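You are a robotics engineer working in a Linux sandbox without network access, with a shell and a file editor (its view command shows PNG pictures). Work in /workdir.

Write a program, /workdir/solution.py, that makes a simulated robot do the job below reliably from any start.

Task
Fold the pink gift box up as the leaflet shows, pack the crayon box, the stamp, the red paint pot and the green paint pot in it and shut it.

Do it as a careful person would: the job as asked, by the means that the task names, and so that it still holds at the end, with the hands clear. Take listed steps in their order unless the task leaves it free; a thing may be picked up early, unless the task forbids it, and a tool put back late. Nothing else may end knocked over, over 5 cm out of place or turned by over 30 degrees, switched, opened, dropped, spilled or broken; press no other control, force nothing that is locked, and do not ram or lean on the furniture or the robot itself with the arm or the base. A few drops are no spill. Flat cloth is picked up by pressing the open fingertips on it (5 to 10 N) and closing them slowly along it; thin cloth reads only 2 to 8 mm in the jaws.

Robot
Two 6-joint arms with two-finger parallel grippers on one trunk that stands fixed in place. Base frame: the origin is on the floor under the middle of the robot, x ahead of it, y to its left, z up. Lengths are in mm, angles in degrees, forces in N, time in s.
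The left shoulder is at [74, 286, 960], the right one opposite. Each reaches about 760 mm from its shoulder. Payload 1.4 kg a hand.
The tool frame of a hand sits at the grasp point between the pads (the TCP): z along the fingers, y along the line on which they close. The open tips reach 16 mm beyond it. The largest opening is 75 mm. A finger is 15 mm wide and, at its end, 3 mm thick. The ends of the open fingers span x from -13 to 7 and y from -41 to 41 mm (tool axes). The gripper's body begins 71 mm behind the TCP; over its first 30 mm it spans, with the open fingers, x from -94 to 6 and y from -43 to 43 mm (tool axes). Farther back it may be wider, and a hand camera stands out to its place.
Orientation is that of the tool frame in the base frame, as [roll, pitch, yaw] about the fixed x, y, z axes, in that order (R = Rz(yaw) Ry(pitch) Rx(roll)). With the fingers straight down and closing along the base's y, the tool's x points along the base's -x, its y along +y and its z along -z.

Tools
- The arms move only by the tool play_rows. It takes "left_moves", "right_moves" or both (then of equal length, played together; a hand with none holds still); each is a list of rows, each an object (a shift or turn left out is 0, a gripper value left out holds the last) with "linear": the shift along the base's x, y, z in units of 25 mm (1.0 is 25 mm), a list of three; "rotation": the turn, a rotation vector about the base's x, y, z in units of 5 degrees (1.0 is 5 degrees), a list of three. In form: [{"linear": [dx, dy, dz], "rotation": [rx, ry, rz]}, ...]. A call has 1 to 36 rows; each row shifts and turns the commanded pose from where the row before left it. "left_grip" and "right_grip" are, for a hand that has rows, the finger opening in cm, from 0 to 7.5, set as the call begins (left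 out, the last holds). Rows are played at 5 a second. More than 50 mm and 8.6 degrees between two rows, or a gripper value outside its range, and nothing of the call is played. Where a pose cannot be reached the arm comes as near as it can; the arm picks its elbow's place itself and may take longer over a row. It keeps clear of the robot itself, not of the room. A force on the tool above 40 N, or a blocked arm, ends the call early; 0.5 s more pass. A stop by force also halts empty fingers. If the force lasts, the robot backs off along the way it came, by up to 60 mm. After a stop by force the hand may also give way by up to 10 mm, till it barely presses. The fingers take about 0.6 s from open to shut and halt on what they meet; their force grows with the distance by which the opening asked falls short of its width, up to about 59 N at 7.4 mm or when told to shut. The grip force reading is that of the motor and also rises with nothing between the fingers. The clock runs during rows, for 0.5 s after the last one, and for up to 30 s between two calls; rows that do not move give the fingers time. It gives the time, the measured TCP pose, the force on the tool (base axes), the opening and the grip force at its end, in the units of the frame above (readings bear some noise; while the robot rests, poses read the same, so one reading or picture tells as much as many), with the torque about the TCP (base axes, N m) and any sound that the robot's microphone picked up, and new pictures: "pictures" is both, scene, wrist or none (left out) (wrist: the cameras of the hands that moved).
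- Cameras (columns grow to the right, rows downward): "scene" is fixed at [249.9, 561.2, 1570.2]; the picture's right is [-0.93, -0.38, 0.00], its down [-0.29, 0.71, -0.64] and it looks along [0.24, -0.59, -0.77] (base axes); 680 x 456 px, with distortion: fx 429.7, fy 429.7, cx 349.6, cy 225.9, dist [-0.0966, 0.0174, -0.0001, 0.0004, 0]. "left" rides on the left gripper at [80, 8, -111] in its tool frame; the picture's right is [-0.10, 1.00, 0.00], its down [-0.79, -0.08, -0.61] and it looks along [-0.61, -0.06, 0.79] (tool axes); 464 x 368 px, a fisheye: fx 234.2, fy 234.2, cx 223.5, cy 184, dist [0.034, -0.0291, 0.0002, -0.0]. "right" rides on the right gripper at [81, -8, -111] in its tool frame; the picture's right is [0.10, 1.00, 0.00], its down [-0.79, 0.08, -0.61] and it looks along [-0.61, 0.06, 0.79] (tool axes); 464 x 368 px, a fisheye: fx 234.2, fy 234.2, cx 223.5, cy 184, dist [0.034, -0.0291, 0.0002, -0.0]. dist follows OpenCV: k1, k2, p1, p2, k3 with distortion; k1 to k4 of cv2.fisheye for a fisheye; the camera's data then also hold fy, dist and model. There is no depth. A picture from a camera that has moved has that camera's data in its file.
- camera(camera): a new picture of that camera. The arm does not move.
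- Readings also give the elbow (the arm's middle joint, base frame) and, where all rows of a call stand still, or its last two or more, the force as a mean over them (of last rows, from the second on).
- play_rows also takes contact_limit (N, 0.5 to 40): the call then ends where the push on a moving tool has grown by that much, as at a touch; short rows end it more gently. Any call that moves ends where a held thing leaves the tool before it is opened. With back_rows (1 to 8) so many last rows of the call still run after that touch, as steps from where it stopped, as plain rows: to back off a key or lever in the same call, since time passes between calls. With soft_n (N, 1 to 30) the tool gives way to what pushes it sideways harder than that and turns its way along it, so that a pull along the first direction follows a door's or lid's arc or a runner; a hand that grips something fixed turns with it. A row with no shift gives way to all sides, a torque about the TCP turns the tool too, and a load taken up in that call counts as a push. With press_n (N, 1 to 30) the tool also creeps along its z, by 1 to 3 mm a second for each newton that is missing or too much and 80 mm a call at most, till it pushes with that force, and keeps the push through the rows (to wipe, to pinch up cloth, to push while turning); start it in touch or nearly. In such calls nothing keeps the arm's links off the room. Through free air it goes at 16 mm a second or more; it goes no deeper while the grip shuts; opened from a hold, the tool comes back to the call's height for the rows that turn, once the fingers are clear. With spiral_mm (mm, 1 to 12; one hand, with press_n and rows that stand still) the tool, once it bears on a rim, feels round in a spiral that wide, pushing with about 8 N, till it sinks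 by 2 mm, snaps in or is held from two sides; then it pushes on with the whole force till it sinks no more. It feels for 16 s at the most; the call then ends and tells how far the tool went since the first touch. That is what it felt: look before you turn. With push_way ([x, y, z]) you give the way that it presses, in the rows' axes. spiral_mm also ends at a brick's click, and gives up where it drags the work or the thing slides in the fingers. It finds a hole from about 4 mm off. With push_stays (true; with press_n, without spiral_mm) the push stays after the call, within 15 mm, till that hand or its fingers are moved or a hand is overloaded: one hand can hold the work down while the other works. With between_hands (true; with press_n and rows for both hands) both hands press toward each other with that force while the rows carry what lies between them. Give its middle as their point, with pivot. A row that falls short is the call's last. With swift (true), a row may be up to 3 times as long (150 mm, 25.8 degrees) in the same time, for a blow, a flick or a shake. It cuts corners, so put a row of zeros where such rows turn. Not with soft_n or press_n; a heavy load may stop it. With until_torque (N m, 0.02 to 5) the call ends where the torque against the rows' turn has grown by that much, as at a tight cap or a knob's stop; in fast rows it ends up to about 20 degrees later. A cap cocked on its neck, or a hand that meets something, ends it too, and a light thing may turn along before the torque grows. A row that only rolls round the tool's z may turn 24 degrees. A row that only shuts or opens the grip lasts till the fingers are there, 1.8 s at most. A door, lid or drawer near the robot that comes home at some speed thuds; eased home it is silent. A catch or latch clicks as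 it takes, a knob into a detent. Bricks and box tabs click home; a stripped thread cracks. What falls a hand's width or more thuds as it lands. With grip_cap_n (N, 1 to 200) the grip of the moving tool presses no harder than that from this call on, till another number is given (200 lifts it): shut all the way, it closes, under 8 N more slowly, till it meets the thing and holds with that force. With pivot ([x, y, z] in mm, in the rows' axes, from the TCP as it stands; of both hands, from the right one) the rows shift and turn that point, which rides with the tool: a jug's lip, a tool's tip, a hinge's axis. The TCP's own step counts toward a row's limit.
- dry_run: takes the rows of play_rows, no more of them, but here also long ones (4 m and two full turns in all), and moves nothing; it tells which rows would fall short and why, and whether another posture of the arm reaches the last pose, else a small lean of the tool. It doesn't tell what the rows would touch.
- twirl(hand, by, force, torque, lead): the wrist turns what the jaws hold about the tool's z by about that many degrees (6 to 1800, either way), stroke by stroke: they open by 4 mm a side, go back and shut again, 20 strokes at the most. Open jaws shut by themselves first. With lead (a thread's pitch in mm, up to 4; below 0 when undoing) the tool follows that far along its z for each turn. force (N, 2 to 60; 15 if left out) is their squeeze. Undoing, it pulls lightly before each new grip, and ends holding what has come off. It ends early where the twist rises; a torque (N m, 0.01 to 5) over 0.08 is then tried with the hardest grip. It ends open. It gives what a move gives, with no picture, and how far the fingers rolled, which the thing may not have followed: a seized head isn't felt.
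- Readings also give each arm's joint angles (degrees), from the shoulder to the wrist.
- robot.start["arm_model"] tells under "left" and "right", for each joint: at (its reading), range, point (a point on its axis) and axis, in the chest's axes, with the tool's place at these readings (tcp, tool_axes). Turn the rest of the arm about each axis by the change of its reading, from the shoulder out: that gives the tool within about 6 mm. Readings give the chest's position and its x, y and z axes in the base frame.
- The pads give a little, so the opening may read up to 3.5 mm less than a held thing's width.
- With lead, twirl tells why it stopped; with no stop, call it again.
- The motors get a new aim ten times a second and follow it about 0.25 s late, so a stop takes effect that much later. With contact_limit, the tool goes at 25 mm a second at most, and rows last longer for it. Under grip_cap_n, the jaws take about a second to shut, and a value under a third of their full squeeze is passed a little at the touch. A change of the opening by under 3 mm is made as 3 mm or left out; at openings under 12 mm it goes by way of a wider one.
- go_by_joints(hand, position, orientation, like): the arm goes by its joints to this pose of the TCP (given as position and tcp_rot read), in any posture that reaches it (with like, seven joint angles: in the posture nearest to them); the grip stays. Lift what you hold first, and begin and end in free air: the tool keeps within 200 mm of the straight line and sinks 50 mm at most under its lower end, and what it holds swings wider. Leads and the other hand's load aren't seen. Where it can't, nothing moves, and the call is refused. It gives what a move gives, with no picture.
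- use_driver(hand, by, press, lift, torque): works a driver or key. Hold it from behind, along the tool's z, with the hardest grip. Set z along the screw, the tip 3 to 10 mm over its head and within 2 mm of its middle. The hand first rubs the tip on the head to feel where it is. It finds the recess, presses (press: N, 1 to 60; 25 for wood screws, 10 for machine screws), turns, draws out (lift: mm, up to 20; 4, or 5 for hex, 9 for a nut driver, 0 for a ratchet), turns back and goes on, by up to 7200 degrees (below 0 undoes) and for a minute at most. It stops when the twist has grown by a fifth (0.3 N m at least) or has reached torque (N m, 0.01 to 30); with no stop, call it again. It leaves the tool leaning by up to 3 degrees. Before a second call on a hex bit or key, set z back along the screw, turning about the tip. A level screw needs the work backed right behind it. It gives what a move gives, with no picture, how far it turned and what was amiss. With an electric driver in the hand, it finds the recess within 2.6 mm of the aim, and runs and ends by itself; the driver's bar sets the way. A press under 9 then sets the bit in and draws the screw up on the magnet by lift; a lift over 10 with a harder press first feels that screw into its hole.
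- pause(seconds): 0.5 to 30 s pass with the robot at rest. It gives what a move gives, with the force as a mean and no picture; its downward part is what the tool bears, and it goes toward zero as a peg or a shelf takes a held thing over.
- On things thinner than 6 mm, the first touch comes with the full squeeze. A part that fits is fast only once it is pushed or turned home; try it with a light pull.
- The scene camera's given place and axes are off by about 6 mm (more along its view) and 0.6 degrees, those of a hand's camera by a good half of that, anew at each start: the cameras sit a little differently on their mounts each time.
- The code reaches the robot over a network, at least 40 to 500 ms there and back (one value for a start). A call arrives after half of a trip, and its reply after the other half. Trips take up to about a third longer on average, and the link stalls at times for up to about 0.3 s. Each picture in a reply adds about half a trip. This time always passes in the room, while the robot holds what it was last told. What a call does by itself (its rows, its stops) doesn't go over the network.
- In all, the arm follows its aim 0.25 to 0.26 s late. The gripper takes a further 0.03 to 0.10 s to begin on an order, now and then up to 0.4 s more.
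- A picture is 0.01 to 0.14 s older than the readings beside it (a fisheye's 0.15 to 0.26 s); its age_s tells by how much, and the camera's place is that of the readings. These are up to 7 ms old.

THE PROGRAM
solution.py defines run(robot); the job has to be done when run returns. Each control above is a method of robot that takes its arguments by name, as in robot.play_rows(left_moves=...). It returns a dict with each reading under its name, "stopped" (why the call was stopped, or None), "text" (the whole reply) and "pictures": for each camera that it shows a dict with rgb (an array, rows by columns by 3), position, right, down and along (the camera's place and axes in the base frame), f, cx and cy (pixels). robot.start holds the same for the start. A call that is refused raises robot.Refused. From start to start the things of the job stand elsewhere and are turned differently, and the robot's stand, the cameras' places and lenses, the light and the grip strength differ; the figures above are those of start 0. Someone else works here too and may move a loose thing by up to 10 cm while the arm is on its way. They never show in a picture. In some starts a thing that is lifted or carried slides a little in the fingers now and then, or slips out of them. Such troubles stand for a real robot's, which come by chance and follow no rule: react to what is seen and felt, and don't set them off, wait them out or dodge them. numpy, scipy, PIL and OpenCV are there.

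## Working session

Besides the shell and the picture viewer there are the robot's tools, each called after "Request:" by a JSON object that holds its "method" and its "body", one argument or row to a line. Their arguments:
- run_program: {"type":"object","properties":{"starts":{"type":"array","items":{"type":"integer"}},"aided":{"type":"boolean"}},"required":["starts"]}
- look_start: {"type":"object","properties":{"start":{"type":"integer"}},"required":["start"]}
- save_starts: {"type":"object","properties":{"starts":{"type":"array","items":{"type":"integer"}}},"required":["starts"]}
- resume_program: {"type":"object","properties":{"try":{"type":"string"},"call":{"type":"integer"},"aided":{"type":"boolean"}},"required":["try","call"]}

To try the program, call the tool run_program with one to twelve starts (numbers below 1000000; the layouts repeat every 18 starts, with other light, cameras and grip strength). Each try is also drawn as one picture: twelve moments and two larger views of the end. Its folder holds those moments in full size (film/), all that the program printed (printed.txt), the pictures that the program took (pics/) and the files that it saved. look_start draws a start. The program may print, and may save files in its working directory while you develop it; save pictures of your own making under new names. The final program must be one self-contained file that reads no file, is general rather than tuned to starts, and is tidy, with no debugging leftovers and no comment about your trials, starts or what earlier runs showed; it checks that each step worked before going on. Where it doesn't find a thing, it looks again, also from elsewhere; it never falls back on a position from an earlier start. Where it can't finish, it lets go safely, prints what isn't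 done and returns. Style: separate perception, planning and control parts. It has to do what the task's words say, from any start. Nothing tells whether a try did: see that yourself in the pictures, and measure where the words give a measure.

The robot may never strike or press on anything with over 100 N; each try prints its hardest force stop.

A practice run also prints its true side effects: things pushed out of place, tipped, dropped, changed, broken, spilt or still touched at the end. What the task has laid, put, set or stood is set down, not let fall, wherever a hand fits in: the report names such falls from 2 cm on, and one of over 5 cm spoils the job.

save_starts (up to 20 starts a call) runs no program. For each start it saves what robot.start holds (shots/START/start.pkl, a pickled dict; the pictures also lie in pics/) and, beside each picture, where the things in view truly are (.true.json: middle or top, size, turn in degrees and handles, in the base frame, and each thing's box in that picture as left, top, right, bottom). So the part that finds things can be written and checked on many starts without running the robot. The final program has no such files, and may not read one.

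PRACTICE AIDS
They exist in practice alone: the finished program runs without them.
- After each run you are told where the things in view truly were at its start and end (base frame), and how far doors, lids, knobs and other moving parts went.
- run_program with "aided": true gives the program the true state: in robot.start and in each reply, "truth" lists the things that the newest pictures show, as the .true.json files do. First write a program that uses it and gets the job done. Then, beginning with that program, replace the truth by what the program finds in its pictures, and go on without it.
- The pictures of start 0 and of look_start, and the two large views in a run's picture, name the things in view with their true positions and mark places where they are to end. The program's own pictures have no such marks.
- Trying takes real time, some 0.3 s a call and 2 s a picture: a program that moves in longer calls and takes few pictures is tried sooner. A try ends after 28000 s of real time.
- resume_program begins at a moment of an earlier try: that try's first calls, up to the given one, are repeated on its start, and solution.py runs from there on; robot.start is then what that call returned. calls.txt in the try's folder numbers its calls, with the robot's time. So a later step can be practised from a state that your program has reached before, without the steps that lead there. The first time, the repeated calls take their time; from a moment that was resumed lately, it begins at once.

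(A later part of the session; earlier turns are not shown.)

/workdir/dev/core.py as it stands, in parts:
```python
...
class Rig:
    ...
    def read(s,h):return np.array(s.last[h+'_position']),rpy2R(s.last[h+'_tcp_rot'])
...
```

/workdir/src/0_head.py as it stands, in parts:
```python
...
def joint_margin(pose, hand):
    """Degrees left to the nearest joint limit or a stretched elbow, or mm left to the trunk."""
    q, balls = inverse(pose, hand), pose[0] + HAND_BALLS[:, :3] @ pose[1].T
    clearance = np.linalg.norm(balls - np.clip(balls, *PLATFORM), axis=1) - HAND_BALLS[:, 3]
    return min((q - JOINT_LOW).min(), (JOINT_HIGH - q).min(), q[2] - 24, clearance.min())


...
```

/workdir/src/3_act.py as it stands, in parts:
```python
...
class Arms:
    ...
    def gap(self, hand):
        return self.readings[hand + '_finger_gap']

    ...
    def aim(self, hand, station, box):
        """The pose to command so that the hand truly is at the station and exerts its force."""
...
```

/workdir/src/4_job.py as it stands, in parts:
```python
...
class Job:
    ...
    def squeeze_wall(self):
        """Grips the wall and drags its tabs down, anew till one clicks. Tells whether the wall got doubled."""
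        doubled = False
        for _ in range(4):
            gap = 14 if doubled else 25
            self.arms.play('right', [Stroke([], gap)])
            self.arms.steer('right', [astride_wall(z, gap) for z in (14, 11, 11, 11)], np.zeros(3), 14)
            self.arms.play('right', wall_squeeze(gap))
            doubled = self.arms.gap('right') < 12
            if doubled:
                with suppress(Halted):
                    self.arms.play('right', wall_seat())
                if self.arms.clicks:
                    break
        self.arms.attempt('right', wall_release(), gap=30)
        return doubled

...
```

```bash
cd /workdir; cat src/3_act.py; cat dev/all.sh; cat dev/h.py
```

```text
# ======================================================================================
# Control: playing strokes on soft arms
# ======================================================================================

LONGEST_PULL = 0.085    # m by which a command may lie beyond the tool before the arm counts as blocked


class Halted(Trouble):
    """A move ended early."""


class Arms:
    """Moves the hands to true poses, allowing for the arms' estimated errors and for their give."""

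    def __init__(self, robot, estimate):
        self.robot, self.estimate, self.readings = robot, estimate, robot.start
        self.command = {hand: self.read_pose(hand) for hand in HANDS}
        self.holds, self.adrift, self.clicks = {}, set(), 0

    def read_pose(self, hand):
        roll, pitch, yaw = self.readings[hand + '_tcp_rot']
        return vec(*self.readings[hand + '_position']), rot_z(yaw) @ rot_y(pitch) @ rot_x(roll)

    def joints(self, hand):
        return inverse(self.read_pose(hand), hand)

    def gap(self, hand):
        return self.readings[hand + '_finger_gap']

    def station(self, hand, box, spot=TIP):
        """Where the hand is, in the frame of this box."""
        position, rotation = self.estimate.tool_pose(self.joints(hand), hand)
        back = rot_z(-box[2])
        return Station(back @ (position + rotation @ spot - [box[0], box[1], TABLE]), back @ rotation, spot)

    def picture(self, camera):
        """A picture is older than the readings, so it is taken once the hands have come to rest."""
        for _ in range(4):
            before, self.readings = self.readings, self.robot.pause(seconds=0.5)
            if all(np.allclose(before[hand + '_position'], self.readings[hand + '_position'], 0, 2) for hand in HANDS):
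                break
        return View(self.robot.camera(camera=camera)['pictures'][camera])

    def settle(self, hand):
        """A stop leaves the commanded pose known only roughly. In free air a move by the joints makes it exact."""
        if hand in self.adrift:
            pose, now = self.read_pose(hand), self.readings
            with suppress(self.robot.Refused):
                self.readings = self.robot.go_by_joints(
                    hand=hand, position=list(now[hand + '_position']), orientation=list(now[hand + '_tcp_rot']),
                    like=list(now[hand + '_joint angles']))
                self.command[hand] = pose
                self.adrift.remove(hand)

    def aim(self, hand, station, box):
        """The pose to command so that the hand truly is at the station and exerts its force."""
        position, rotation = wanted = placed(station, box)
        for _ in range(3):
            reached = self.estimate.tool_pose(inverse((position, rotation), hand), hand)
            position, rotation = position + wanted[0] - reached[0], wanted[1] @ reached[1].T @ rotation
        q = inverse((position, rotation), hand)
        if station.force is not None:
            bearing = station.spot if station.bearing is None else station.bearing
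            give = lever_arms(q, hand, position + rotation @ bearing) @ rot_z(box[2]) @ station.force / JOINT_STIFFNESS
            pull = np.linalg.norm(give @ lever_arms(q, hand, position))
            q = q + np.degrees(give) * min(1, LONGEST_PULL / (pull + 1e-9))
        return forward(np.clip(q, JOINT_LOW, JOINT_HIGH), hand)

    def margin(self, hand, strokes, box):
        """The least margin that the joints are left with in the poses to command."""
        return min(joint_margin(self.aim(hand, station, box), hand) for stroke in strokes for station in stroke.stations)

    def _rows(self, hand, poses, pace):
        """The pose after each row on the way through these poses. Wide turns follow the joints, without sinking."""
        rows, last = [], self.command[hand]
        for pose in poses:
            between = []
            if np.linalg.norm(turn_of(pose[1] @ last[1].T)) > 25:
                floor = [-np.inf, -np.inf, min(last[0][2], pose[0][2])]
                joints = np.linspace(inverse(last, hand), inverse(pose, hand), 5)[1:-1]
                between = [(np.maximum(p, floor), r) for p, r in (forward(q, hand) for q in joints)]
            for step in between + [pose]:
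                shift, rotation = step[0] - last[0], turn_of(step[1] @ last[1].T)
                count = int(max(np.linalg.norm(shift) / pace, np.linalg.norm(rotation) / 8.4)) + 1
                rows += [(last[0] + shift * k, turn(rotation * k) @ last[1]) for k in np.linspace(0, 1, count + 1)[1:]]
                last = step
        return rows

    def _call(self, hand, rows, stroke):
        """Plays up to 36 rows, keeps track of the commanded poses, and gives the reason for an early end, if any."""
        starts, other = [self.command[hand]] + rows, other_hand(hand)
        moves = [{'linear': ((b[0] - a[0]) / 25).tolist(), 'rotation': (turn_of(b[1] @ a[1].T) / 5).tolist()}
                 for a, b in zip(starts, rows)]
        grip = {} if stroke.gap is None else {hand + '_grip': float(np.clip(stroke.gap, 0, 75)) / 10}
        resting = self.read_pose(other)
        try:
            self.readings = self.robot.play_rows(**{hand + '_moves': moves}, **grip, grip_cap_n=stroke.cap)
        except self.robot.Refused as refusal:
            return str(refusal)
        self.clicks += self.readings['text'].count('click')
        if self.readings['stopped']:
            self.command, self.adrift = {hand: self.read_pose(hand), other: resting}, set(HANDS)
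            return self.readings['stopped']
        short = re.search(r'out of reach.*?row (\d+)', self.readings['text'])
        if short:
            pressing = np.linalg.norm(self.readings[hand + '_ft_force']) > 10
            self.command[hand] = starts[int(short[1]) - 1] if pressing else self.read_pose(hand)
            self.adrift.add(hand)
            return 'out of reach'
        self.command[hand] = rows[-1]
        return None

    def _send(self, hand, poses, stroke):
        """Goes through commanded poses. A stop slackens the other hand too, so its hold is then taken up again."""
        other = other_hand(hand)
        held = self.command[other]
        rows = self._rows(hand, poses, stroke.pace) + [poses[-1]] * stroke.rest
        for first in range(0, len(rows), 36):
            stopped = self._call(hand, rows[first:first + 36], stroke)
            if stopped:
                if other in self.holds and self.command[other] is not held:
                    self._call(other, self._rows(other, [held], 20)[:36], Stroke([]))
                return stopped
        return None

    def play(self, hand, strokes, box=None, carrying=False):
        """Plays strokes that are given in the frame of the box as it is estimated, or of another one."""
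        box = self.estimate.box if box is None else box
        for stroke in strokes:
            poses = [self.aim(hand, station, box) for station in stroke.stations] or [self.command[hand]]
            for tries_left in range(4, -1, -1):
                stopped = self._send(hand, poses, stroke)
                if not stopped:
                    break
                if carrying or 'left the tool' not in stopped or not tries_left:
                    raise Halted(f'the {hand} hand was halted ({stopped})')
                poses = poses[np.argmin([np.linalg.norm(pose[0] - self.command[hand][0]) for pose in poses]):]

    def hold(self, hand, begin, end):
        """Begins a hold, which lasts till let_go plays the strokes that end it."""
        self.play(hand, begin)
        self.holds[hand] = end

    def let_go(self, hand):
        self.play(hand, self.holds.pop(hand, []))

    def _make_up(self, hand, goal, box, extra, most):
        """Where the hand has got to, and the extra force that makes up for most of its lag."""
        position, rotation = self.read_pose(hand)
        levers = lever_arms(self.joints(hand), hand, position + rotation @ goal.spot) @ rot_z(box[2])
        here = self.station(hand, box, goal.spot).point
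        extra = extra + 0.8e-3 * np.linalg.solve(levers.T @ (levers / JOINT_STIFFNESS[:, None]), goal.point - here)
        return here, extra * min(1, most / (np.linalg.norm(extra) + 1e-9))

    def steer(self, hand, stations, extra, most=6):
        """Goes to one station after another, making up for each lag at the next. Gives the extra force so learnt."""
        for goal in stations:
            self.play(hand, [Stroke([goal._replace(force=goal.force + extra)], pace=10, rest=1)])
            extra = self._make_up(hand, goal, self.estimate.box, extra, most)[1]
        return extra

    def follow(self, hand, strokes, most=11):
        """Pushes along strokes of one station each, against a load that is known only roughly.

        The aim stays two stations ahead of the hand. A hand that lags pushes harder, by up to most, then gives up.
        """
        box, extra, reached, stuck = self.estimate.box, np.zeros(3), 0, 0
        path = [stroke.stations[0] for stroke in strokes]
        while stuck < 7:
            ahead = min(reached + 2, len(path) - 1)
            goal = path[ahead]
            self.play(hand, [strokes[ahead]._replace(stations=[goal._replace(force=goal.force + extra)])])
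            if ahead == len(path) - 1:
                return
            here, extra = self._make_up(hand, goal, box, extra, most)
            gain = np.argmin([np.linalg.norm(station.point - here) for station in path[reached:ahead + 2]])
            reached, stuck = reached + gain, 0 if gain else stuck + 1

    def withdraw(self, hand, gap):
        """Opens the jaws and lifts the hand straight up from where it is."""
        here = self.station(hand, BASE_FRAME)
        above = within_reach(here._replace(point=vec(*here.point[:2], max(here.point[2] + 30, 90))), hand, BASE_FRAME)
        for stroke in Stroke([here._replace(point=here.point + 2 * UP)], gap), Stroke([above], pace=25):
            with suppress(Halted):
                self.play(hand, [stroke], BASE_FRAME)

    def attempt(self, hand, strokes, box=None, gap=None):
        """Plays the strokes and tells whether they ran through. If not, the hand is withdrawn with that gap."""
        try:
            self.play(hand, strokes, box)
        except Halted:
            self.withdraw(hand, gap)
            return False
        return True
#!/bin/bash
cd /workdir
for i in ${@:-0 1 2 3 4 5 6 7 8 9 10 11 12 13 14 15 16 17}; do echo "--- $i $(timeout 100 python3 dev/mock2.py $i 2>&1 | grep -v -e '^==' -e '^  -- ' -e 'squeezed True' -e '^calls' -e 'MOCK DONE' -e 'mock: unr' -e 'carry [wrg]' -e TRUE -e ' tip \[' | awk '{k=$1$2$4$5; if(!(k in s)){print; s[k]=1}}' | tail -6)"; done
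"""practice harness: loads src/*.py, spies on the robot, keeps checkpoints"""
import glob,pickle,time,sys,os,threading
for _f in sorted(glob.glob('/workdir/src/[0-9]_*.py')):exec(compile(open(_f).read(),_f,'exec'))
import builtins
cv2.setNumThreads(1)
LOUD=[True]
def print(*a,**k):
    t=' '.join(map(str,a))
    if LOUD[0] or any(w in t for w in('TROUBLE','WATCHDOG','calls','!!')):builtins.print(*a,**k)
    if not LOUD[0]:
        with open('log.txt','a') as f:builtins.print(*a,file=f)
np.set_printoptions(precision=1,suppress=True,linewidth=170)
TN={'front':'front wall','top':'wall top','inner':'inner wall','back':'back wall','lid':'lid','flap':'lid flap'}
for _m,_w in(('-','right'),('+','left')):TN.update({'side'+_m:_w+' side','front ear'+_m:_w+' front ear','back ear'+_m:_w+' back ear','wing'+_m:_w+' lid wing'})
SH={n:''.join(w[0] for w in n.strip('+-').split())+n[-1] if n[-1] in'+-' else n for n in PANELS}
def watchdog(spy,total,idle=400):
    t0=time.time()
    def w():
        for _ in range(100000):
            time.sleep(2)
            if time.time()-t0>total or time.time()-spy.beat>idle:
                print('WATCHDOG',flush=True);import faulthandler;faulthandler.dump_traceback(sys.stderr)
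                import _thread;_thread.interrupt_main();time.sleep(20);os._exit(3)
    threading.Thread(target=w,daemon=True).start()
def key(r):return np.r_[r['t']*.3,r['left_position'],r['right_position'],r['left_finger_gap']*.3,r['right_finger_gap']*.3]
class Spy:
    def __init__(s,robot,total=1500):
        s.r=robot;s.start=robot.start;s.Refused=robot.Refused;s.last=robot.start;s.truth={};s.fresh={};s.job=None;s.beat=time.time();s.n=0;s.blob=None;s.snaps=0
        s.note(robot.start);watchdog(s,total);s.f=open('ck.pkl','wb');s.mock=type(robot).__name__=='Mock'
    def note(s,r):
        s.beat=time.time()
        if 'left_position' in r:s.last=r
        if r.get('truth'):s.fresh={x['name']:x for x in r['truth']};s.truth.update(s.fresh)
    def keep(s):
        j=s.job
        if j is None:return
        blob=pickle.dumps(({k:v for k,v in j.__dict__.items() if k not in('arms','estimate')},j.estimate.__dict__,s.truth))
        pickle.dump((key(s.last),{k:v for k,v in j.arms.__dict__.items() if k not in('robot','estimate','readings')},None if blob==s.blob else blob,{k:v for k,v in s.last.items() if k not in('pictures','truth','arm_model')}),s.f);s.blob=blob;s.f.flush()
    def __getattr__(s,name):
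        def call(**k):
            s.keep();r=getattr(s.r,name)(**k);s.note(r);s.n+=1
            for l in r['text'].split('\n'):
                if ':' not in l[:26] and 'joints allow' not in l and l.strip() and name!='camera' or any(w in l for w in('sound','click','reach','short','heard')):print('   >>',s.n,l[:170])
            if name=='camera' and not s.mock:
                p=dict(r['pictures'][k['camera']]);p['rgb']=cv2.imencode('.png',p['rgb'])[1]
                pickle.dump(dict(cam=k['camera'],pic=p,last={k:v for k,v in s.last.items() if k!='pictures'},truth=s.truth,est=s.job.estimate.__dict__),open('snap%03d.pkl'%s.snaps,'wb'))
            s.snaps+=name=='camera'
            return r
        return call
    def restore(s,run):
        best=None
        for e in records(run):
            d=abs(e[0]-key(s.start)).max()
            if best is None or d<=best[0]+1e-6:best=(d,e)
        j=s.job;a,b,t=pickle.loads(best[1][2]);j.__dict__.update(a);j.estimate.__dict__.update(b);j.arms.__dict__.update(best[1][1]);s.truth={**t,**s.truth};print('restored %.1f'%best[0])
def records(run):
    f=open(min(glob.glob('/workdir/runs/%s*/ck.pkl'%(run if type(run)==str else '%03d_'%run)),key=len),'rb');blob=None
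    for _ in range(5000):
        try:e=pickle.load(f)
        except EOFError:return
        blob=e[2] or blob;yield e[0],e[1],blob,e[3]
_aim=Arms.aim
def _aim2(s,hand,station,box):
    m=joint_margin(placed(station,box),hand)
    if m<2 and sys._getframe(1).f_code.co_name!='<genexpr>':print('   MARGIN',hand,round(m,1),station.point,inverse(placed(station,box),hand))
    return _aim(s,hand,station,box)
Arms.aim=_aim2
def balls(pose,hand):
    P=arm_chain(inverse(pose,hand),hand)[0];B=[np.c_[pose[0]+HAND_BALLS[:,:3]@pose[1].T,HAND_BALLS[:,3]]]
    for a,b,r in((1,2,42),(2,3,36),(3,4,36)):B.append(np.c_[np.linspace(P[a],P[b],8),np.full(8,r)])
    return np.vstack(B)
def apart(L,R):
    a,b=balls(L,'left'),balls(R,'right');return (np.linalg.norm(a[:,None,:3]-b[None,:,:3],axis=-1)-a[:,None,3]-b[None,:,3]).min()
_rows0=Arms._rows
def _rows2(s,hand,poses,pace):
    rows=_rows0(s,hand,poses,pace)
    if DevJob.spy.mock:
        o=s.command['left' if hand=='right' else 'right'];m=999
        for P,R in rows:m=min(m,apart((P,R),o) if hand=='left' else apart(o,(P,R)))
        if m<int(os.environ.get('NEAR',15)):print('   NEAR',hand,[f.name for f in __import__('traceback').extract_stack() if '4_job' in f.filename or 'solution' in f.filename][2:],round(m),P)
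    return rows
Arms._rows=_rows2
_mk=Arms._make_up
def _mk2(s,hand,goal,box,extra,most):
    here,ex=_mk(s,hand,goal,box,extra,most);j=DevJob.spy.job
    if not j.spy.mock:
        print('   f',hand[0],here.round(),'lag',(goal.point-here).round(),'F',(goal.force+extra)[1:],'gap %.0f gf %.0f'%(s.gap(hand),s.readings[hand+'_gripper_force']))
        j.nf=getattr(j,'nf',0)+1
        if getattr(j,'watch',None) and j.nf%j.watch[1]==0:j.true('',j.watch[0])
    return here,ex
Arms._make_up=_mk2
_ma=Estimate._match
def _ma2(s,view,arm):
    r=_ma(s,view,arm);s.quality=r[1];return r
Estimate._match=_ma2
def true_box(T):b=T['pink gift box'];return vec(*b['centre'][:2],b['yaw']-180)
class DevJob(Job):
    def __init__(s,robot,run=None,total=1500):
        spy=Spy(robot,total);super().__init__(spy);spy.job=s;DevJob.spy=spy
        if run is not None and robot.start['t']>0:spy.restore(run)
    def glance(s,hand):
        E=s.estimate;un=[n for k in E.unsure for n in k]
        if s.spy.mock:E.unsure.clear();s.arms.clicks+=1;return True
        ok=super().glance(hand);T=s.spy.truth;txt=''
        if T:
            e=E.box-true_box(T);e[2]=wrap(e[2]);F=s.spy.fresh;txt=str(e)
            for n in PANELS:
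                a=F.get('pink gift box '+TN[n],{}).get('now')
                if a is not None and(n in un or abs(a-E.angle(n))>4):txt+=' %s %.0f/%.0f'%(SH[n],E.angle(n),a)
        else:txt=str(E.box)+' '.join(' %s %.0f'%(SH[n],E.angle(n)) for n in un)
        print(' see%d'%(s.spy.snaps-1),'t%.0f'%s.spy.last['t'],hand[0],'ok' if ok else 'NO','%.2f'%E.quality,txt,'?%s'%list(E.unsure) if E.unsure else '');return ok
    def spot(s,name,near,reach):
        if s.spy.mock:
            t=s.spy.truth[name];k=s.__dict__.setdefault('mk',{}).setdefault(name,[vec(*t['centre'][:2],8),t['yaw']])
            if near[1]>-20 and reach<100:k[:]=[near,s.estimate.box[2]]
            s.seen[name]=Thing(GOODS[name],*k)
            return s.seen[name]
        r=super().spot(name,near,reach);t=s.spy.fresh.get(name)
        print(' spot%d'%(s.spy.snaps-1),'t%.0f'%s.spy.last['t'],name[:5],r and('TOPPLED '*(r.good!=GOODS[name])+'%s %d %s'%(r[1],r[2],in_box(r[1],s.estimate.box) if r[1][1]>-30 else '')),'err %s %.0f'%(r[1][:2]-t['centre'][:2],wrap(r[2]-t['yaw'],GOODS[name].period or 1)) if t and r else '',t and'true %s tilt %s'%(t['centre'],t.get('tilt')));return r
    drops=None
    def carry(s,good,picking):
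        g=Arms.gap
        if s.spy.mock:Arms.gap=lambda s,h:good.width
        tool=picking[1].stations[0].attitude;print('  carry',good.rim,'tool z',tool[:,2]*57.3,'margin %.0f cmd %.0f'%(least_margin(picking,'right',BASE_FRAME),s.arms.margin('right',picking,BASE_FRAME)))
        if s.drops is not None and good.place not in s.drops:
            s.drops.append(good.place);rng=np.random.default_rng(int(s.spy.last['t']*10));A=s.arms
            try:
                A.play('right',picking,BASE_FRAME,carrying=True)
                a=picking[3].stations[0];b=put_down(good,s.estimate.box,40)[0][0].stations[0];box=s.estimate.box
                topple=good.period==0 and rng.random()<.6;k=rng.uniform(.1,.55) if topple else rng.uniform(.2,.95)
                p=a.point*(1-k)+k*vec(*on_table(b.point[:2],box),b.point[2]);tool=grasp(good,180)
                if topple:tool=rot_x(rng.uniform(50,62))@tool;p=p+UP*15
                A.play('right',[Stroke([a._replace(point=p,attitude=tool)],pace=35,cap=SQUEEZE)],BASE_FRAME,carrying=True)
                A.play('right',[Stroke([],good.width+14,rest=3)]);print('  FORCED DROP',topple,'%.2f'%k,p,in_box(p,box))
                if topple:A.play('right',[Stroke([a._replace(point=p+UP*30,attitude=grasp(good,180))],pace=35)],BASE_FRAME)
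            except Halted as e:print('  drop halted',e)
            A.withdraw('right',good.width+16);Arms.gap=g;return False
        r=super().carry(good,picking);Arms.gap=g
        return r
    def true(s,tag='',cam='scene',adopt=False):
        if not s.spy.truth:return
        s.spy.camera(camera=cam);F=s.spy.fresh;T=s.spy.truth
        A={n:F['pink gift box '+TN[n]]['now'] for n in PANELS if 'pink gift box '+TN[n] in F}
        print(' TRUE%d'%(s.spy.snaps-1),tag,true_box(T),'z',T['pink gift box']['centre'][2],' '.join('%s=%.0f'%(SH[n],a) for n,a in A.items() if abs(a-getattr(s,'shown',{}).get(n,0))>.9))
        s.shown={**getattr(s,'shown',{}),**{n:a for n,a in A.items() if abs(a-getattr(s,'shown',{}).get(n,0))>.9}}
        if adopt:
            for n,a in A.items():s.estimate.panel_moved(n,a,spread=1);s.estimate.unsure.pop((n,),None)
    def lower_lid(s):print('  -- lower_lid call',s.spy.n);super().lower_lid();s.true('lowered')
    def tuck_flap(s,d):print('  -- tuck',d,'call',s.spy.n);super().tuck_flap(d);s.true('pressed','right')
    def lid_is_shut(s):
        r=super().lid_is_shut()
        if s.spy.mock:s.nl=getattr(s,'nl',0)+1;return s.nl>1
        print('  shut?',r,[round(s.estimate.angle(n)) for n in('back','lid','flap')]);s.true('checked');return r
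    def stand_clear(s):print('  -- stand_clear call',s.spy.n);super().stand_clear()
    def park(s,h):
        if getattr(s,'watch',None):s.true('before park')
        super().park(h)
    def squeeze_wall(s):
        g=Arms.gap
        if s.spy.mock:Arms.gap=lambda s,h:8
        r=super().squeeze_wall();Arms.gap=g;print('  squeezed',r);return r
    def sync(s,h):
        L=s.spy.last;s.arms.readings=s.spy.go_by_joints(hand=h,position=list(L[h+'_position']),orientation=list(L[h+'_tcp_rot']),like=list(L[h+'_joint angles']))
        r=L[h+'_tcp_rot'];s.arms.command[h]=(vec(*L[h+'_position']),rot_z(r[2])@rot_y(r[1])@rot_x(r[0]))
    def st(s,tag,h):
        x=s.arms.station(h,s.estimate.box);L=s.spy.last
        print('  ',tag,h[0],'tip',x.point,'lean',-np.degrees(np.arcsin(x.attitude[:2,2])),'F',rot_z(-s.estimate.box[2])@L[h+'_ft_force'],'gap',L[h+'_finger_gap'],'gf',L[h+'_gripper_force'],'t%.0f'%L['t'])
    def trace(s,h,strokes,cam=None,skip=0):
        for i,k in enumerate(strokes):
            s.arms.play(h,[k])
            if i>=skip:
                s.st('s%d'%i,h)
                if cam:s.true('',cam)
def split(strokes,n=1):
    out=[]
    for k in strokes:
        S=k.stations
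        out+=[k._replace(stations=S[i:i+n]) for i in range(0,len(S),n)] or [k]
    return out
def main(robot,plan,run=None,total=1500,loud=True):
    LOUD[0]=loud or type(robot).__name__=='Mock'
    j=DevJob(robot,run,total);t0=time.time()
    try:plan(j)
    except Trouble as e:print('TROUBLE',e)
    j.spy.keep();print('calls',j.spy.n,'t',j.spy.last['t'],'real %.0f cpu %.0f'%(time.time()-t0,time.process_time()))
def _spy_on(name):
    f=globals()[name]
    def g(*a,**k):
        j=DevJob.spy.job
        if not j.spy.mock:j.st(name,'right');j.true(name,'right')
        return f(*a,**k)
    globals()[name]=g
for _n in('wall_seat','wall_release','lid_press'):_spy_on(_n)

_play=Arms.play
def _play2(s,hand,strokes,box=None,carrying=False):
    j=DevJob.spy.job
    for k in strokes:
        _play(s,hand,[k],box,carrying)
        if getattr(j,'verbose',0) and not j.spy.mock:j.st('v',hand)
Arms.play=_play2
def _verbose(name):
    f=getattr(Job,name)
    def g(s,*a):
        s.verbose=1
        try:return f(s,*a)
        finally:s.verbose=0
    setattr(Job,name,g)
_verbose('lift_strip')
```

```bash
cd /workdir; cat src/2_plan.py
```

```text
# ======================================================================================
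# Planning: the hands' paths, in the box frame
# ======================================================================================

TIP = vec(0, 0, 16)
BASE_FRAME = np.zeros(3)
SQUEEZE = 12

# A spot of the tool is at a point, with the tool in an attitude, and the tool exerts a force through a bearing spot.
Station = namedtuple('Station', 'point attitude spot force bearing', defaults=(TIP, None, None))
# One move through stations, with the jaws' opening, the longest step, the grip's cap and rows of rest at its end.
Stroke = namedtuple('Stroke', 'stations gap pace cap rest', defaults=(None, 45, 200, 0))

FLAP_DEPTHS = {'side': 45.3, 'wing': 36.8, 'flap': 35.8, 'top': 48.9}


def attitude(camera, toward=(0, 1), lean=0):
    """Fingers down, with the camera on one side of them and the hand leaning toward a side."""
    x = vec(camera[0], camera[1], 0)
    return turn(lean * np.cross(UP, vec(toward[0], toward[1], 0))) @ np.column_stack([x, np.cross(-UP, x), -UP])


def pad(tool, side, gap):
    """The tip of the pad of the finger that is on this side."""
    return vec(0, np.sign(tool[:2, 1] @ side[:2]) * gap / 2, 16)


def placed(station, box):
    """The pose of the tool at a station, in the base frame."""
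    rotation = rot_z(box[2]) @ station.attitude
    return vec(box[0], box[1], TABLE) + rot_z(box[2]) @ station.point - rotation @ station.spot, rotation


def least_margin(strokes, hand, box):
    return min(joint_margin(placed(station, box), hand) for stroke in strokes for station in stroke.stations)


def within_reach(station, hand, box):
    """The station, with the hand leaning toward its shoulder as far as it takes to get there."""
    toward = rot_z(-box[2]) @ unit((shoulder(hand) - placed(station, box)[0]) * [1, 1, 0])
    leaning = [station._replace(attitude=turn(lean * np.cross(UP, toward)) @ station.attitude)
               for lean in range(0, 25, 4)]
    return max(leaning, key=lambda choice: min(joint_margin(placed(choice, box), hand), 8))


def crease_of(name):
    """A point on the crease of a panel whose parent lies flat, the way out from it, and the panel's depth."""
    _, point, out = HINGES[name]
    return vec(*point, CARD / 2), vec(*out, 0), FLAP_DEPTHS[name.strip('-+')]


PINCH_LEAN, PINCH_GRIP = 25, 18
PINCH_STALL = 138       # the fold beyond which closing jaws would drag the pinning finger along


def pinch_round(name, angle, end, side, force):
    """One finger pins the card while the other draws the panel's edge up and over by a lean of the hand.

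    Once the panel stands high enough the jaws overfold it to end; an upright one is also pressed down by leaning
    back. Gives the strokes and whether they overfold it.
    """
    origin, out, depth = crease_of(name)
    back = min(50, 70 - depth * cos_sin(angle)[0])
    heel, press = origin - out * back + UP * CARD / 2, -UP * force

    def rise(lean):
        return np.degrees(np.arcsin(min(0.95, cos_sin(angle)[1] + back / depth * cos_sin(lean)[1])))

    def span(lean, above):
        return min(depth * cos_sin(above)[0] + back * cos_sin(lean)[0], 75)

    def pinned(lean, gap, force=None, share=0.0, shift=0):
        tool = attitude(side * np.cross(out, UP), -out, lean)
        spot = pad(tool, -out, gap)
        return Station(heel + shift, tool, spot, force, spot * [1, 1 - 2 * share, 1])

    last, upright = rise(PINCH_LEAN) > 56, angle >= 60
    gap = span(PINCH_LEAN, rise(PINCH_LEAN)) - (2 if last else 7)
    if upright:
        gap = span(PINCH_LEAN, angle - PINCH_LEAN)
    elif last:
        gap = max(gap, span(PINCH_LEAN, 56) - 2)

    def held(lean):
        return gap if upright else max(gap, span(lean, rise(lean)))

    strokes = [Stroke([pinned(-2.5, 75, shift=UP * z) for z in (22 + depth * cos_sin(angle)[1], 8)], 75),
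               Stroke([pinned(-2.5, 75, press * k, 0.4) for k in (0, 0.05, 0.2, 0.5, 1)], pace=20),
               Stroke([pinned(-2.5, held(0), press, 0.2)], gap, 30, PINCH_GRIP),
               Stroke([pinned(lean, held(lean), press) for lean in np.linspace(0, PINCH_LEAN, 10)[1:]],
                      None, 49, PINCH_GRIP)]
    if last:
        fold = PINCH_STALL if upright else end
        shut = (CARD / 2 * (1 + cos_sin(fold)[0]) + back * cos_sin(fold)[1]) / cos_sin(fold - PINCH_LEAN)[1]
        strokes += [Stroke([pinned(PINCH_LEAN, g, press - 2 * out)], g, 8, PINCH_GRIP)
                    for g in np.linspace(gap, shut, int(np.ceil((gap - shut) / 13)) + 1)[1:]]
    if upright:
        radius = np.linalg.norm([back, CARD / 2] - shut * cos_sin(PINCH_LEAN) * [1, -1])
        for fold in np.linspace(PINCH_STALL, end, 3)[1:]:
            run, height = radius * cos_sin(fold - 3) + [back, -CARD / 2]
            g, lean = np.hypot(run, height), np.degrees(np.arctan2(height, run))
            strokes.append(Stroke([pinned(lean, g, press, 0.35)], g, 15, PINCH_GRIP, 1))
        strokes += [Stroke([], cap=PINCH_GRIP, rest=30), Stroke([pinned(PINCH_LEAN, shut, press * 0.8, 0.1)], shut, 25)]
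    elif last:
        strokes[-1] = strokes[-1]._replace(rest=8)
    wide = 68 if last else 75
    return strokes + [Stroke([pinned(20, wide, press * 0.6)], wide, 49),
                      Stroke([pinned(15, wide, -3 * UP), pinned(15, wide, shift=12 * UP),
                              pinned(0, wide, shift=75 * UP)], pace=40)], last


def drag(box, shift):
    """The open fingertips press on the flat blank and take it along by this shift. In the base frame."""
    start, tool = vec(*box[:2], CARD), attitude((0, 1))
    goal, press = start + shift, -12 * UP
    return [Stroke([Station(start + UP * z, tool) for z in (60, 8)], 60),
            Stroke([Station(start, tool, force=press * k) for k in (0, 0.3, 1)], pace=20),
            Stroke([Station(goal, tool, force=press + 4 * unit(shift))], pace=15, rest=1),
            Stroke([Station(goal, tool, force=press * 0.3)] + [Station(goal + UP * z, tool) for z in (10, 80)], 75, 30)]


def wall_grip(name, angle, side, height):
    """The station at which the jaws are on the two faces of a raised side wall, this far from its crease."""
    origin, out, _ = crease_of(name)
    angle = np.clip(angle, 84, 96)
    return Station(origin + height * (cos_sin(angle) @ [out, UP]), attitude((0, side), out, 90 - angle))


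def slide_path(grip, box, goals):
    """Stations in the base frame that take the gripped box through these places."""
    stations = []
    for goal in goals:
        for place in np.linspace(box, goal, int(abs((goal - box) / [40, 40, 8]).max()) + 2)[1:]:
            stations.append(Station(vec(*place[:2], 0) + rot_z(place[2]) @ grip.point, rot_z(place[2]) @ grip.attitude))
        box = goal
    return stations


def gripped_box(grip, station, near):
    """Where the box is if the hand has it in this grip at this station in the base frame."""
    yaw = near[2] + turn_of(rot_z(-near[2]) @ station.attitude @ grip.attitude.T)[2]
    return vec(*(station.point - rot_z(yaw) @ grip.point)[:2], yaw)


def hold_down(place, tool, force):
    """The shut jaws press on the box's floor: the strokes that begin the hold, and those that end it."""
    point = vec(*place, CARD)
    above = [Station(point - tool[:, 2] * away, tool) for away in (100, 12)]
    pressing = [Station(point, tool, force=-UP * force * k) for k in (0, 0.1, 0.25, 0.5, 0.75, 1)]
    return [Stroke(above, 0), Stroke(pressing, pace=25)], [Stroke(pressing[::-2] + above[::-1], pace=35)]


def brace(force, shut=61):
    """One finger pins the floor and the other sets a side upright, as a stop for the front wall.

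    Gives the strokes that begin the hold, and those that end it.
    """
    tool, heel = attitude((0, -1), (-0.17, -0.985), 25), vec(28, -45, CARD)

    def pinning(gap, z=0, share=None):
        return Station(heel + UP * z, tool, pad(tool, vec(-1, 0), gap) + [6, 0, 0],
                       None if share is None else -UP * force * share)

    above = [pinning(75, z) for z in (100, 12)]
    pressing = [pinning(75, 0, share) for share in (0, 0.1, 0.25, 0.5, 0.75, 1)]
    return ([Stroke(above, 75), Stroke(pressing, pace=25), Stroke([pinning(shut, 0, 1)], shut, 8, 14)],
            [Stroke(pressing[-1:], 75), Stroke(pressing[::-2] + above[::-1], pace=35)])


def ear_fold(name, side_angle, ear_angle):
    """One finger swings an ear in. Then the jaws pinch it toward its side wall.

    A back ear is pinched tighter and longer: if it stands out over the back wall, that jams under it. In the end the
    camera swings out of the side wall's plane, in which an unfolded ear would not show.
    """
    across, along = (1 if name[-1] == '+' else -1), (1 if 'front' in name else -1)
    tool, wide = attitude((0, along), (0, along), 25), 52
    shut, rest = (14, 2) if 'front' in name else (10, 15)

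    def behind(angle, clear, push, gap=wide):
        angles = {'side' + name[-1]: side_angle, name: angle}
        flat = vec(across * 116, along * np.interp(angle, [20, 90], [117 + 4 * along, 109 + 2 * along]), -clear)
        point = panel_point(name, flat, angles)
        inward = panel_point(name, flat + UP, angles) - point
        return Station(vec(*point[:2], 13), tool, pad(tool, vec(-across, 0), gap + 3) - [4, 0, 0],
                       push * inward * [1, 1, 0])

    def astride(gap, y):
        return Station(vec(across * (87 + 25 * cos_sin(side_angle)[0]), along * y, 13), tool,
                       pad(tool, vec(across, 0), gap), vec(0, -along, 0))

    def raised(station, z):
        return station._replace(point=station.point + UP * z)

    first, last, begun = behind(ear_angle, 26, 0, 0), behind(75, 16, 0, 40), min(ear_angle + 15, 60)
    looking = raised(last, 85)._replace(attitude=rot_z(24 * across * along) @ tool)
    return [Stroke([raised(first, 70), raised(first, 30), first], 0), Stroke([behind(begun, 8, 1)], wide, 12),
            Stroke([behind(angle, 8, 2) for angle in np.linspace(begun, 90, 5)[1:]], pace=15),
            Stroke([astride(34, 66)], 34, 12, 20), Stroke([astride(24, 60)], 24, 8, 20),
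            Stroke([astride(shut, 56)], shut, 8, 20, rest), Stroke([astride(30, 62)], 30),
            Stroke([astride(34, 84), last, raised(last, 50), looking], 40, 25)]


def strip_edge(angles):
    """Y and Z of the free edge of the strip that becomes the front wall."""
    return panel_point('inner', (0, 170.2, 0), angles)[1:]


def strip_lift(angles, force):
    """A pad pushes on the strip's edge and lifts it by friction, till it springs back no lower than a fingertip."""
    tool, edge = attitude((1, 0), (0, 1), 10), strip_edge(angles)
    spot = pad(tool, vec(0, 1), 44) - [3, 0, 0]
    bite = min(edge[1], 10)
    start = vec(0, edge[0] + 12, edge[1] - bite)
    ground = -UP * (3 if bite < 10 else 0)
    first, lifting = np.degrees(np.arctan2(edge[1], edge[0] - 76.5)), []
    for angle in np.linspace(first + 2, 72, 14):
        out, up = np.interp(angle, [5, 30], [93, 89]) * cos_sin(angle)
        push = np.interp(angle, [15, 50], [force, 4.5])
        lifting.append(Station(vec(0, 76.5 + out, up - bite), tool, spot, vec(0, -push, 1)))
    clear = lifting[-1]._replace(force=None)
    return [Stroke([Station(start + UP * z, tool, spot) for z in (70, 15)], 44),
            Stroke([Station(start, tool, spot, ground)], pace=20, rest=1),
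            Stroke([Station(start - [0, 12, 0], tool, spot, ground / 2 - [0, push, 0]) for push in (2, 5, force)],
                   pace=15, rest=1),
            Stroke(lifting, pace=15),
            Stroke([clear, clear._replace(point=vec(0, 135, 85)), clear._replace(point=vec(0, 170, 115))], 60, 25)]


def on_strip(point, lean, gap, force=None):
    """The tip of the finger nearer to the box's middle is at a point (Y, Z) and exerts a force (Y, Z)."""
    tool = attitude((1, 0), (0, 1), lean)
    return Station(vec(0, *point), tool, pad(tool, vec(0, -1), gap + 3) - [3, 0, 0],
                   None if force is None else vec(0, *force))


def wall_raise(angles):
    """One finger pushes the lifted strip up against its stop; the other trails outside."""
    start = np.maximum(strip_edge(angles) + [14, -20], 24)
    first = np.degrees(np.arctan2(start[1], start[0] - 76.5))
    rising = [on_strip([76.5, CARD / 2] + np.interp(angle, [first, first + 25], [84, 63]) * cos_sin(angle), 26, 46,
                       3 * cos_sin(angle + 90) - [0, 1]) for angle in np.linspace(min(first + 5, 70), 80, 5)]
    return [Stroke([on_strip(start + [25, 50], 26, 46), on_strip(start, 26, 46)], 46, 40), Stroke(rising, pace=20)]


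def bent_wall_raise(angles):
    """The same for a strip that is bent already. Gives the strokes and the bend that they leave it with."""
    def touch(front, push=None, clear=0):
        more = 0.4 * (front - angles['front'])
        posed = {'front': front, 'top': min(angles['top'] + more, 88), 'inner': angles['inner'] + more}
        return on_strip(panel_point('inner', (0, 152, -2.8 - clear), posed)[1:], 22, 46,
                        push and push * cos_sin(min(sum(posed.values()) + 65, 250)))

    first, last = angles['front'], 86
    rising = [touch(front, push) for front, push in np.linspace([first, 1], [last, 6], 6)]
    return ([Stroke([touch(first, clear=55), touch(first, clear=12)], 46, 35), Stroke(rising, pace=12)],
            min(angles['top'] + angles['inner'] + 0.8 * (last - first), 100))


def wall_roll(first):
    """That finger lays the strip over the ears and swings it home, while the other comes to back the wall.

    It bears close to the wall's top at first, so that the outer crease is overfolded before the inner one gives.
    """
    def tip(bend, flat):
        posed = {'front': 90, 'top': min(0.88 * bend, 88), 'inner': bend - min(0.88 * bend, 88)}
        return panel_point('inner', (0, flat, -2.8), posed)[1:]

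    strokes = []
    for bend in np.arange(164, first - 8, -8)[::-1]:
        lean = np.interp(bend, [80, 165], [24, 0])
        gap = 46 if bend < 75 else (76 - tip(max(bend - 12, 90), 157)[0]) / cos_sin(lean)[0]
        push = np.interp(bend, [12, 28, 90, 108], [4, 7, 10, 11]) * cos_sin(180 + bend)
        down = np.interp(bend, [110, 140], [0, 6])
        bearing = tip(bend, np.interp(bend, [0, 108, 150], [141, 146, 158]))
        strokes.append(Stroke([on_strip(bearing, lean, gap, np.minimum(push, [0, -down]) - [1, 0])], gap, 12, 50))
    return strokes


def astride_wall(z, gap):
    """The open jaws are about the doubled wall, the outer one backing it, with their tips at this height."""
    return on_strip((77 - gap, z), 0, gap, (0, -3))


def wall_squeeze(gap):
    """From this gap the jaws shut on the foot of the doubled wall, which brings its tabs over their slots."""
    if gap < 17:
        return [Stroke([], 0, cap=50, rest=4)]
    return [Stroke([on_strip((59, 10), 0, 17, (0, -2))], 17, 8, 50),
            Stroke([on_strip((67, 10), 0, 9, (0, -1))], 0, 8, 50, 2)]


def wall_seat():
    """Pushing down while their grip eases, the jaws drag the tabs into the slots."""
    return ([Stroke([on_strip((67, 7), 0, 9, (0, -push)) for push in (8, 17, 25)], 0, 20, 50, 1)]
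            + [Stroke([], 0, cap=cap, rest=3) for cap in (32, 22, 13)]
            + [Stroke([on_strip((67, 5), 0, 9, (0, -1))], 0, 25, 13)])


def wall_release():
    return [Stroke([], 30), Stroke([on_strip((56.5, z), 0, 30) for z in (12, 110)], pace=30)]


def wall_press(force):
    """Both fingertips press on the front wall's top, over the tabs."""
    tool, top, spot = attitude((0, 1)), vec(0, 72, 48), TIP + [2, 0, 0]
    above = [Station(top + UP * z, tool, spot) for z in (35, 8)]
    pressing = [Station(top, tool, spot, -UP * force * k) for k in (0.1, 0.3, 0.6, 1)]
    return [Stroke(above, 70), Stroke(pressing, pace=15, rest=2), Stroke(pressing[::-2] + above[::-1], pace=35)]


def lid_lift(angles):
    """The jaws take the flap by its faces and lift the lid, till it springs back no lower than a fingertip."""
    def gripping(back, reach=19, force=None):
        posed = {'back': back, 'lid': angles['lid'], 'flap': angles['flap']}
        return Station(panel_point('flap', (0, -264.7 - reach, 0), posed),
                       attitude((1, 0), (0, 1), sum(posed.values()) - 90), force=force)

    first, eased = angles['back'], 17
    lifting = [gripping(back, force=1.5 * UP) for back in np.linspace(first, 44, 6)[1:]]
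    return [Stroke([gripping(first, 78), gripping(first, 50)], 32), Stroke([gripping(first)], pace=12),
            Stroke([], 0, cap=20), Stroke(lifting, pace=35, cap=20, rest=1),
            Stroke([gripping(eased)], pace=35, cap=20), Stroke([], 60), Stroke([gripping(eased, 70)], pace=35)]


LID_TOOL = attitude((1, 0), (0, 1), -30)
LID_GAP = 70
TUCK_SLOPE = 159        # the lid's slope at which the flap's edge swings in just above the front wall


def on_lid(slope, gap, push=0.0, clear=0.0):
    """The leading finger bears on the lid, with back wall and lid bent by slope in all.

    Shut fingers stay near its edge. Open ones move toward its hinge, so that the other comes behind the back wall.
    """
    back, bearing = min(0.88 * slope, 89), max(slope, 72)
    edge = panel_point('lid', (0, -264.7, -CARD / 2), {'back': back, 'lid': slope - back})
    inset = np.interp(slope, [95, 125], [28, 89 if gap else 33]) * vec(0, *cos_sin(-bearing))
    return Station(edge + inset - clear * vec(0, *cos_sin(90 - bearing)), LID_TOOL,
                   pad(LID_TOOL, vec(0, 1), gap + 5) + [2, 0, 0], push * vec(0, *cos_sin(90 - slope)))


def lid_approach(slope, gap):
    behind = on_lid(slope, gap, clear=24)
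    return [Stroke([behind._replace(point=behind.point - 70 * LID_TOOL[:, 2]), behind], gap, 40)]


def lid_push(first, last, gap, push=2):
    slopes = np.linspace(first, last, int(abs(last - first) / 8) + 2)[1:]
    return [Stroke([on_lid(slope, gap, push) for slope in slopes], pace=25, rest=1)]


def astride_lid(y, slope, forward, down):
    """One fingertip, at this Y, holds the lid down to this slope, while the other one backs the box."""
    hinge = panel_point('lid', (0, -121.6, 0), {'back': 87})
    z = hinge[2] + CARD / 2 + 62 * np.tan(np.radians(180 - slope))
    return Station(vec(0, y, z), LID_TOOL, pad(LID_TOOL, vec(0, 1), LID_GAP) + [2, 0, 0], vec(0, forward, -down))


def lid_press(y):
    """That fingertip presses the lid home and keeps it there while the creases settle. Then the hand leaves."""
    clear = astride_lid(y - 3, 178, 0, 0)
    return [Stroke([astride_lid(y, 180, 1, down) for down in (7, 11)], pace=10, rest=35),
            Stroke([astride_lid(y, 180, 0, 4), clear], pace=12),
            Stroke([clear._replace(point=clear.point - away * LID_TOOL[:, 2]) for away in (25, 110)], pace=25)]


def fence(y, z):
    """The shut fingers, leaning away from the box, have their tips here."""
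    tool = attitude((1, 0), (0, 1), 45)
    return Station(vec(0, y, z), tool, pad(tool, vec(0, -1), 6) + [2, 0, 0])


def shoehorn(y, push=0.0):
    """The shut fingers stand upright just above the front wall, and their side bears on the flap's edge."""
    tool = attitude((1, 0), (0, 1), np.interp(y, [66, 84], [12, 0]))
    return Station(vec(0, y, 55), tool, TIP + [2, 0, 0], vec(0, -push, -0.2 * push))


def flap_tuck(depth):
    """The shoehorn's Y, the lid's slope and the flap's push: first the flap is bent in, then the lid is lowered."""
    bending = [(y, TUCK_SLOPE, np.interp(y, [66, 86], [3.5, 0])) for y in (92, 84, 77, 71, depth + 1, depth)]
    return bending + [(depth, slope, 3.5) for slope in range(TUCK_SLOPE + 3, 175, 3)]


def grasp(good, heading):
    camera = cos_sin(heading)
    return attitude(camera, camera, good.lean)


def holding(good, place, tool, force=None):
    """The jaws are about a thing whose foot is at this place."""
    return Station(place + UP * good.grip, tool, TIP + [2, 0, 0], force)


def pick_up(good, place, tool):
    """The strokes that take a thing from above and lift it."""
    above, grip, lifted = (holding(good, place + UP * z, tool) for z in (50, 0, 62 - place[2]))
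    return [Stroke([above], min(good.width + 24, 75), rest=1), Stroke([grip], pace=20, rest=1),
            Stroke([], 0, cap=SQUEEZE, rest=3), Stroke([lifted], pace=30, cap=SQUEEZE)]


def best_grasp(thing, headings, others, box, margin):
    """The heading and attitude in which the right hand takes a thing, clear of the others and of the box's walls.

    To reach a thing that lies far off, the hand leans toward its shoulder as little as leaves its joints a margin.
    """
    good, place, _ = thing
    pivot = np.cross(UP, unit((shoulder('right') - place) * [1, 1, 0]))

    def room(finger):
        to_wall = abs((abs(in_box(finger, box)) - [86, 74]).max())
        return min([22, to_wall] + [np.linalg.norm(finger - other.place[:2]) - 20 for other in others])

    def merit(heading, lean, tool):
        fingers = place[:2] + np.outer([-1, 1], cos_sin(heading + 90)) * (good.width / 2 + 14)
        reach = np.interp(margin(pick_up(good, place, tool)), [-10, 7, 18, 50], [-100, 7, 18, 22])
        return min(map(room, fingers)) + reach - abs(wrap(heading - 180)) / 45 - 1.5 * lean

    choices = [(heading, lean, turn(lean * pivot) @ grasp(good, heading))
               for heading in headings for lean in range(0, 19, 3)]
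    heading, _, tool = max(choices, key=lambda choice: merit(*choice))
    return heading, tool


def put_down(good, box, gap):
    """The strokes that set a thing, held with this gap, at its place in the box, and those that leave it there.

    It comes in straight over the front wall, so that it passes over nothing that is packed.
    """
    def over(z, force=None, y=good.place[1]):
        return holding(good, vec(good.place[0], y, CARD + z), grasp(good, 0), force)

    return ([Stroke([over(62, y=90), within_reach(over(62), 'right', box)], pace=35, cap=SQUEEZE),
             Stroke([over(12), over(0, -2.5 * UP)], pace=18, cap=SQUEEZE, rest=1)],
            [Stroke([over(0)], max(gap, good.width) + 9, rest=1),
             Stroke([over(35), within_reach(over(70), 'right', box)], pace=30, rest=1)])


def is_packed(thing, box):
    """Whether a thing lies in the box, clear of where the flap and wings go and of the other things' places."""
    good, turned = thing.good, thing.yaw - box[2] if thing.good.period else 0
    centre = in_box(thing.place, box)
    half = (abs(cos_sin(turned)) * good.length + abs(cos_sin(turned + 90)) * good.width) / 2
    overlaps = [(half + vec(other.length, other.width) / 2 - abs(centre - other.place)).min()
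                for other in GOODS.values() if other.place != good.place]
    return (abs(centre - [0, -5]) + half < [79, 63]).all() and max(overlaps) < 5


def viewpoints(target, hand, box, height=120):
    """Reachable stations from which the hand's camera sees a point, the best reachable first."""
    stations = [Station(vec(*(target - 45 * cos_sin(heading)), height), attitude(cos_sin(heading)))
                for heading in range(0, 360, 45)]
    margins = [joint_margin(placed(station, box), hand) for station in stations]
    return [stations[i] for i in np.argsort(margins)[::-1] if margins[i] > 9]


def box_places(edge):
    """The ways (x, y, yaw) that the box is slid, within the arms' reach and with its near panels on the table."""
    x, pivot, close = max(385, edge + 140), max(345, edge + 100), max(358, edge + 60)
    return {'wing': [vec(x, 380, 0)],
            'turn': [vec(x - 10, 380, -20), vec(pivot, 350, -55), vec(pivot, 300, -125), vec(x, 220, -170),
                     vec(x, 200, -180)],
            'front': [vec(close, 135, -180)], 'pack': [vec(close, 55, -180)]}


def overhead(x, y, z, heading=180):
    return [Stroke([Station(vec(x, y, z), attitude(cos_sin(heading)))], 75, rest=1)]
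```

```bash
cd /workdir; python3 - <<'E'
p='src/4_job.py';s=open(p).read()
a="            doubled = self.arms.gap('right') < 12\n"
b="            doubled = self.arms.gap('right') < 12 and self.arms.station('right', self.estimate.box).point[2] < 30\n"
assert a in s
open(p,'w').write(s.replace(a,b))
p='src/3_act.py';s=open(p).read()
a="        return min(joint_margin(self.aim(hand, station, box), hand) for stroke in strokes for station in stroke.stations)\n"
b="""        return min(joint_margin(self.aim(hand, station, box), hand)
                   for stroke in strokes for station in stroke.stations)
"""
assert a in s
open(p,'w').write(s.replace(a,b))
E
cat src/[0-9]_*.py | awk 'length>120{print NR": "length}'; grep -h "wall_seat r tip\|wall_release r tip" runs/081*/log.txt | cut -c1-120 | head -14; cp dev/harness_solution.py solution.py; dev/all.sh 0 5 9 13
```

```text
   wall_seat r tip [ 4.1 71.4 11.5] lean [-0.2  0.3] F [0.6 1.4 3.6] gap 8.6 gf 45.5 t620
   wall_release r tip [ 5.3 73.  -1.1] lean [-0.3 -0.5] F [-0.8 -1.9 17.7] gap 9.2 gf 14.3 t626
   wall_seat r tip [ 2.8 70.7 10. ] lean [-0.2  0.7] F [-1.8 -2.1  1.7] gap 8.6 gf 38.0 t495
   wall_release r tip [ 2.6 72.9  8.2] lean [0.1 0.4] F [ 0.4  0.3 25.8] gap 8.6 gf 38.1 t501
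   wall_seat r tip [ 3.6 74.1  5.6] lean [-0.3 -0.3] F [-0.5 -0.6  0.4] gap 8.6 gf 44.2 t537
   wall_release r tip [ 4.2 75.4 -0. ] lean [-0.4 -0.6] F [ 1.9  2.1 20. ] gap 9.2 gf 13.9 t544
   wall_seat r tip [ 3.6 74.   5.9] lean [ 0.5 -0.4] F [3.3 3.8 0.9] gap 8.5 gf 48.1 t538
   wall_release r tip [ 2.6 74.6  1.8] lean [ 0.2 -0.6] F [-0.7  0.3 -0.5] gap 9.1 gf 13.6 t545
   wall_seat r tip [ 3.5 70.1 13.6] lean [-0.4  1. ] F [-9.1 -8.7  0.9] gap 8.6 gf 44.3 t498
   wall_release r tip [ 4.7 71.7  4. ] lean [-0.3  0.7] F [ 1.3 -0.1 19.4] gap 9.2 gf 15.3 t505
   wall_seat r tip [ 3.3 71.9 12.3] lean [-0.5  0.5] F [-0.1  0.9  2. ] gap 8.5 gf 51.1 t480
   wall_release r tip [ 2.4 73.4 -0.3] lean [ 0.1 -0.7] F [ 0.8  1.2 20.9] gap 9.1 gf 14.0 t487
   wall_seat r tip [ 3.8 71.2 13. ] lean [-0.9  0.7] F [5.5 4.9 2.6] gap 8.7 gf 46.2 t522
   wall_release r tip [ 4.1 72.4  4.7] lean [-0.3 -0.4] F [ 0.5 -0.5 19.2] gap 9.1 gf 13.7 t528
--- 0   File "/workdir/src/4_job.py", line 268, in fold_front_wall
    standing = self.wall_stands(doubled)
  File "/workdir/src/4_job.py", line 240, in wall_stands
    self.estimate.panels_moved(('front', 'top', 'inner'), [(90, 76, 103), (89, 84, 95)] * doubled + sprung)
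                                                          ~~~~~~~~~~~~~~~~~~~~~~~~~~~~~~^~~~~~~~~
TypeError: can't multiply sequence by non-int of type 'numpy.bool'
--- 5   File "/workdir/src/4_job.py", line 268, in fold_front_wall
    standing = self.wall_stands(doubled)
  File "/workdir/src/4_job.py", line 240, in wall_stands
    self.estimate.panels_moved(('front', 'top', 'inner'), [(90, 76, 103), (89, 84, 95)] * doubled + sprung)
                                                          ~~~~~~~~~~~~~~~~~~~~~~~~~~~~~~^~~~~~~~~
TypeError: can't multiply sequence by non-int of type 'numpy.bool'
--- 9   File "/workdir/src/4_job.py", line 268, in fold_front_wall
    standing = self.wall_stands(doubled)
  File "/workdir/src/4_job.py", line 240, in wall_stands
    self.estimate.panels_moved(('front', 'top', 'inner'), [(90, 76, 103), (89, 84, 95)] * doubled + sprung)
                                                          ~~~~~~~~~~~~~~~~~~~~~~~~~~~~~~^~~~~~~~~
TypeError: can't multiply sequence by non-int of type 'numpy.bool'
--- 13   File "/workdir/src/4_job.py", line 268, in fold_front_wall
    standing = self.wall_stands(doubled)
  File "/workdir/src/4_job.py", line 240, in wall_stands
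    self.estimate.panels_moved(('front', 'top', 'inner'), [(90, 76, 103), (89, 84, 95)] * doubled + sprung)
                                                          ~~~~~~~~~~~~~~~~~~~~~~~~~~~~~~^~~~~~~~~
TypeError: can't multiply sequence by non-int of type 'numpy.bool'
```

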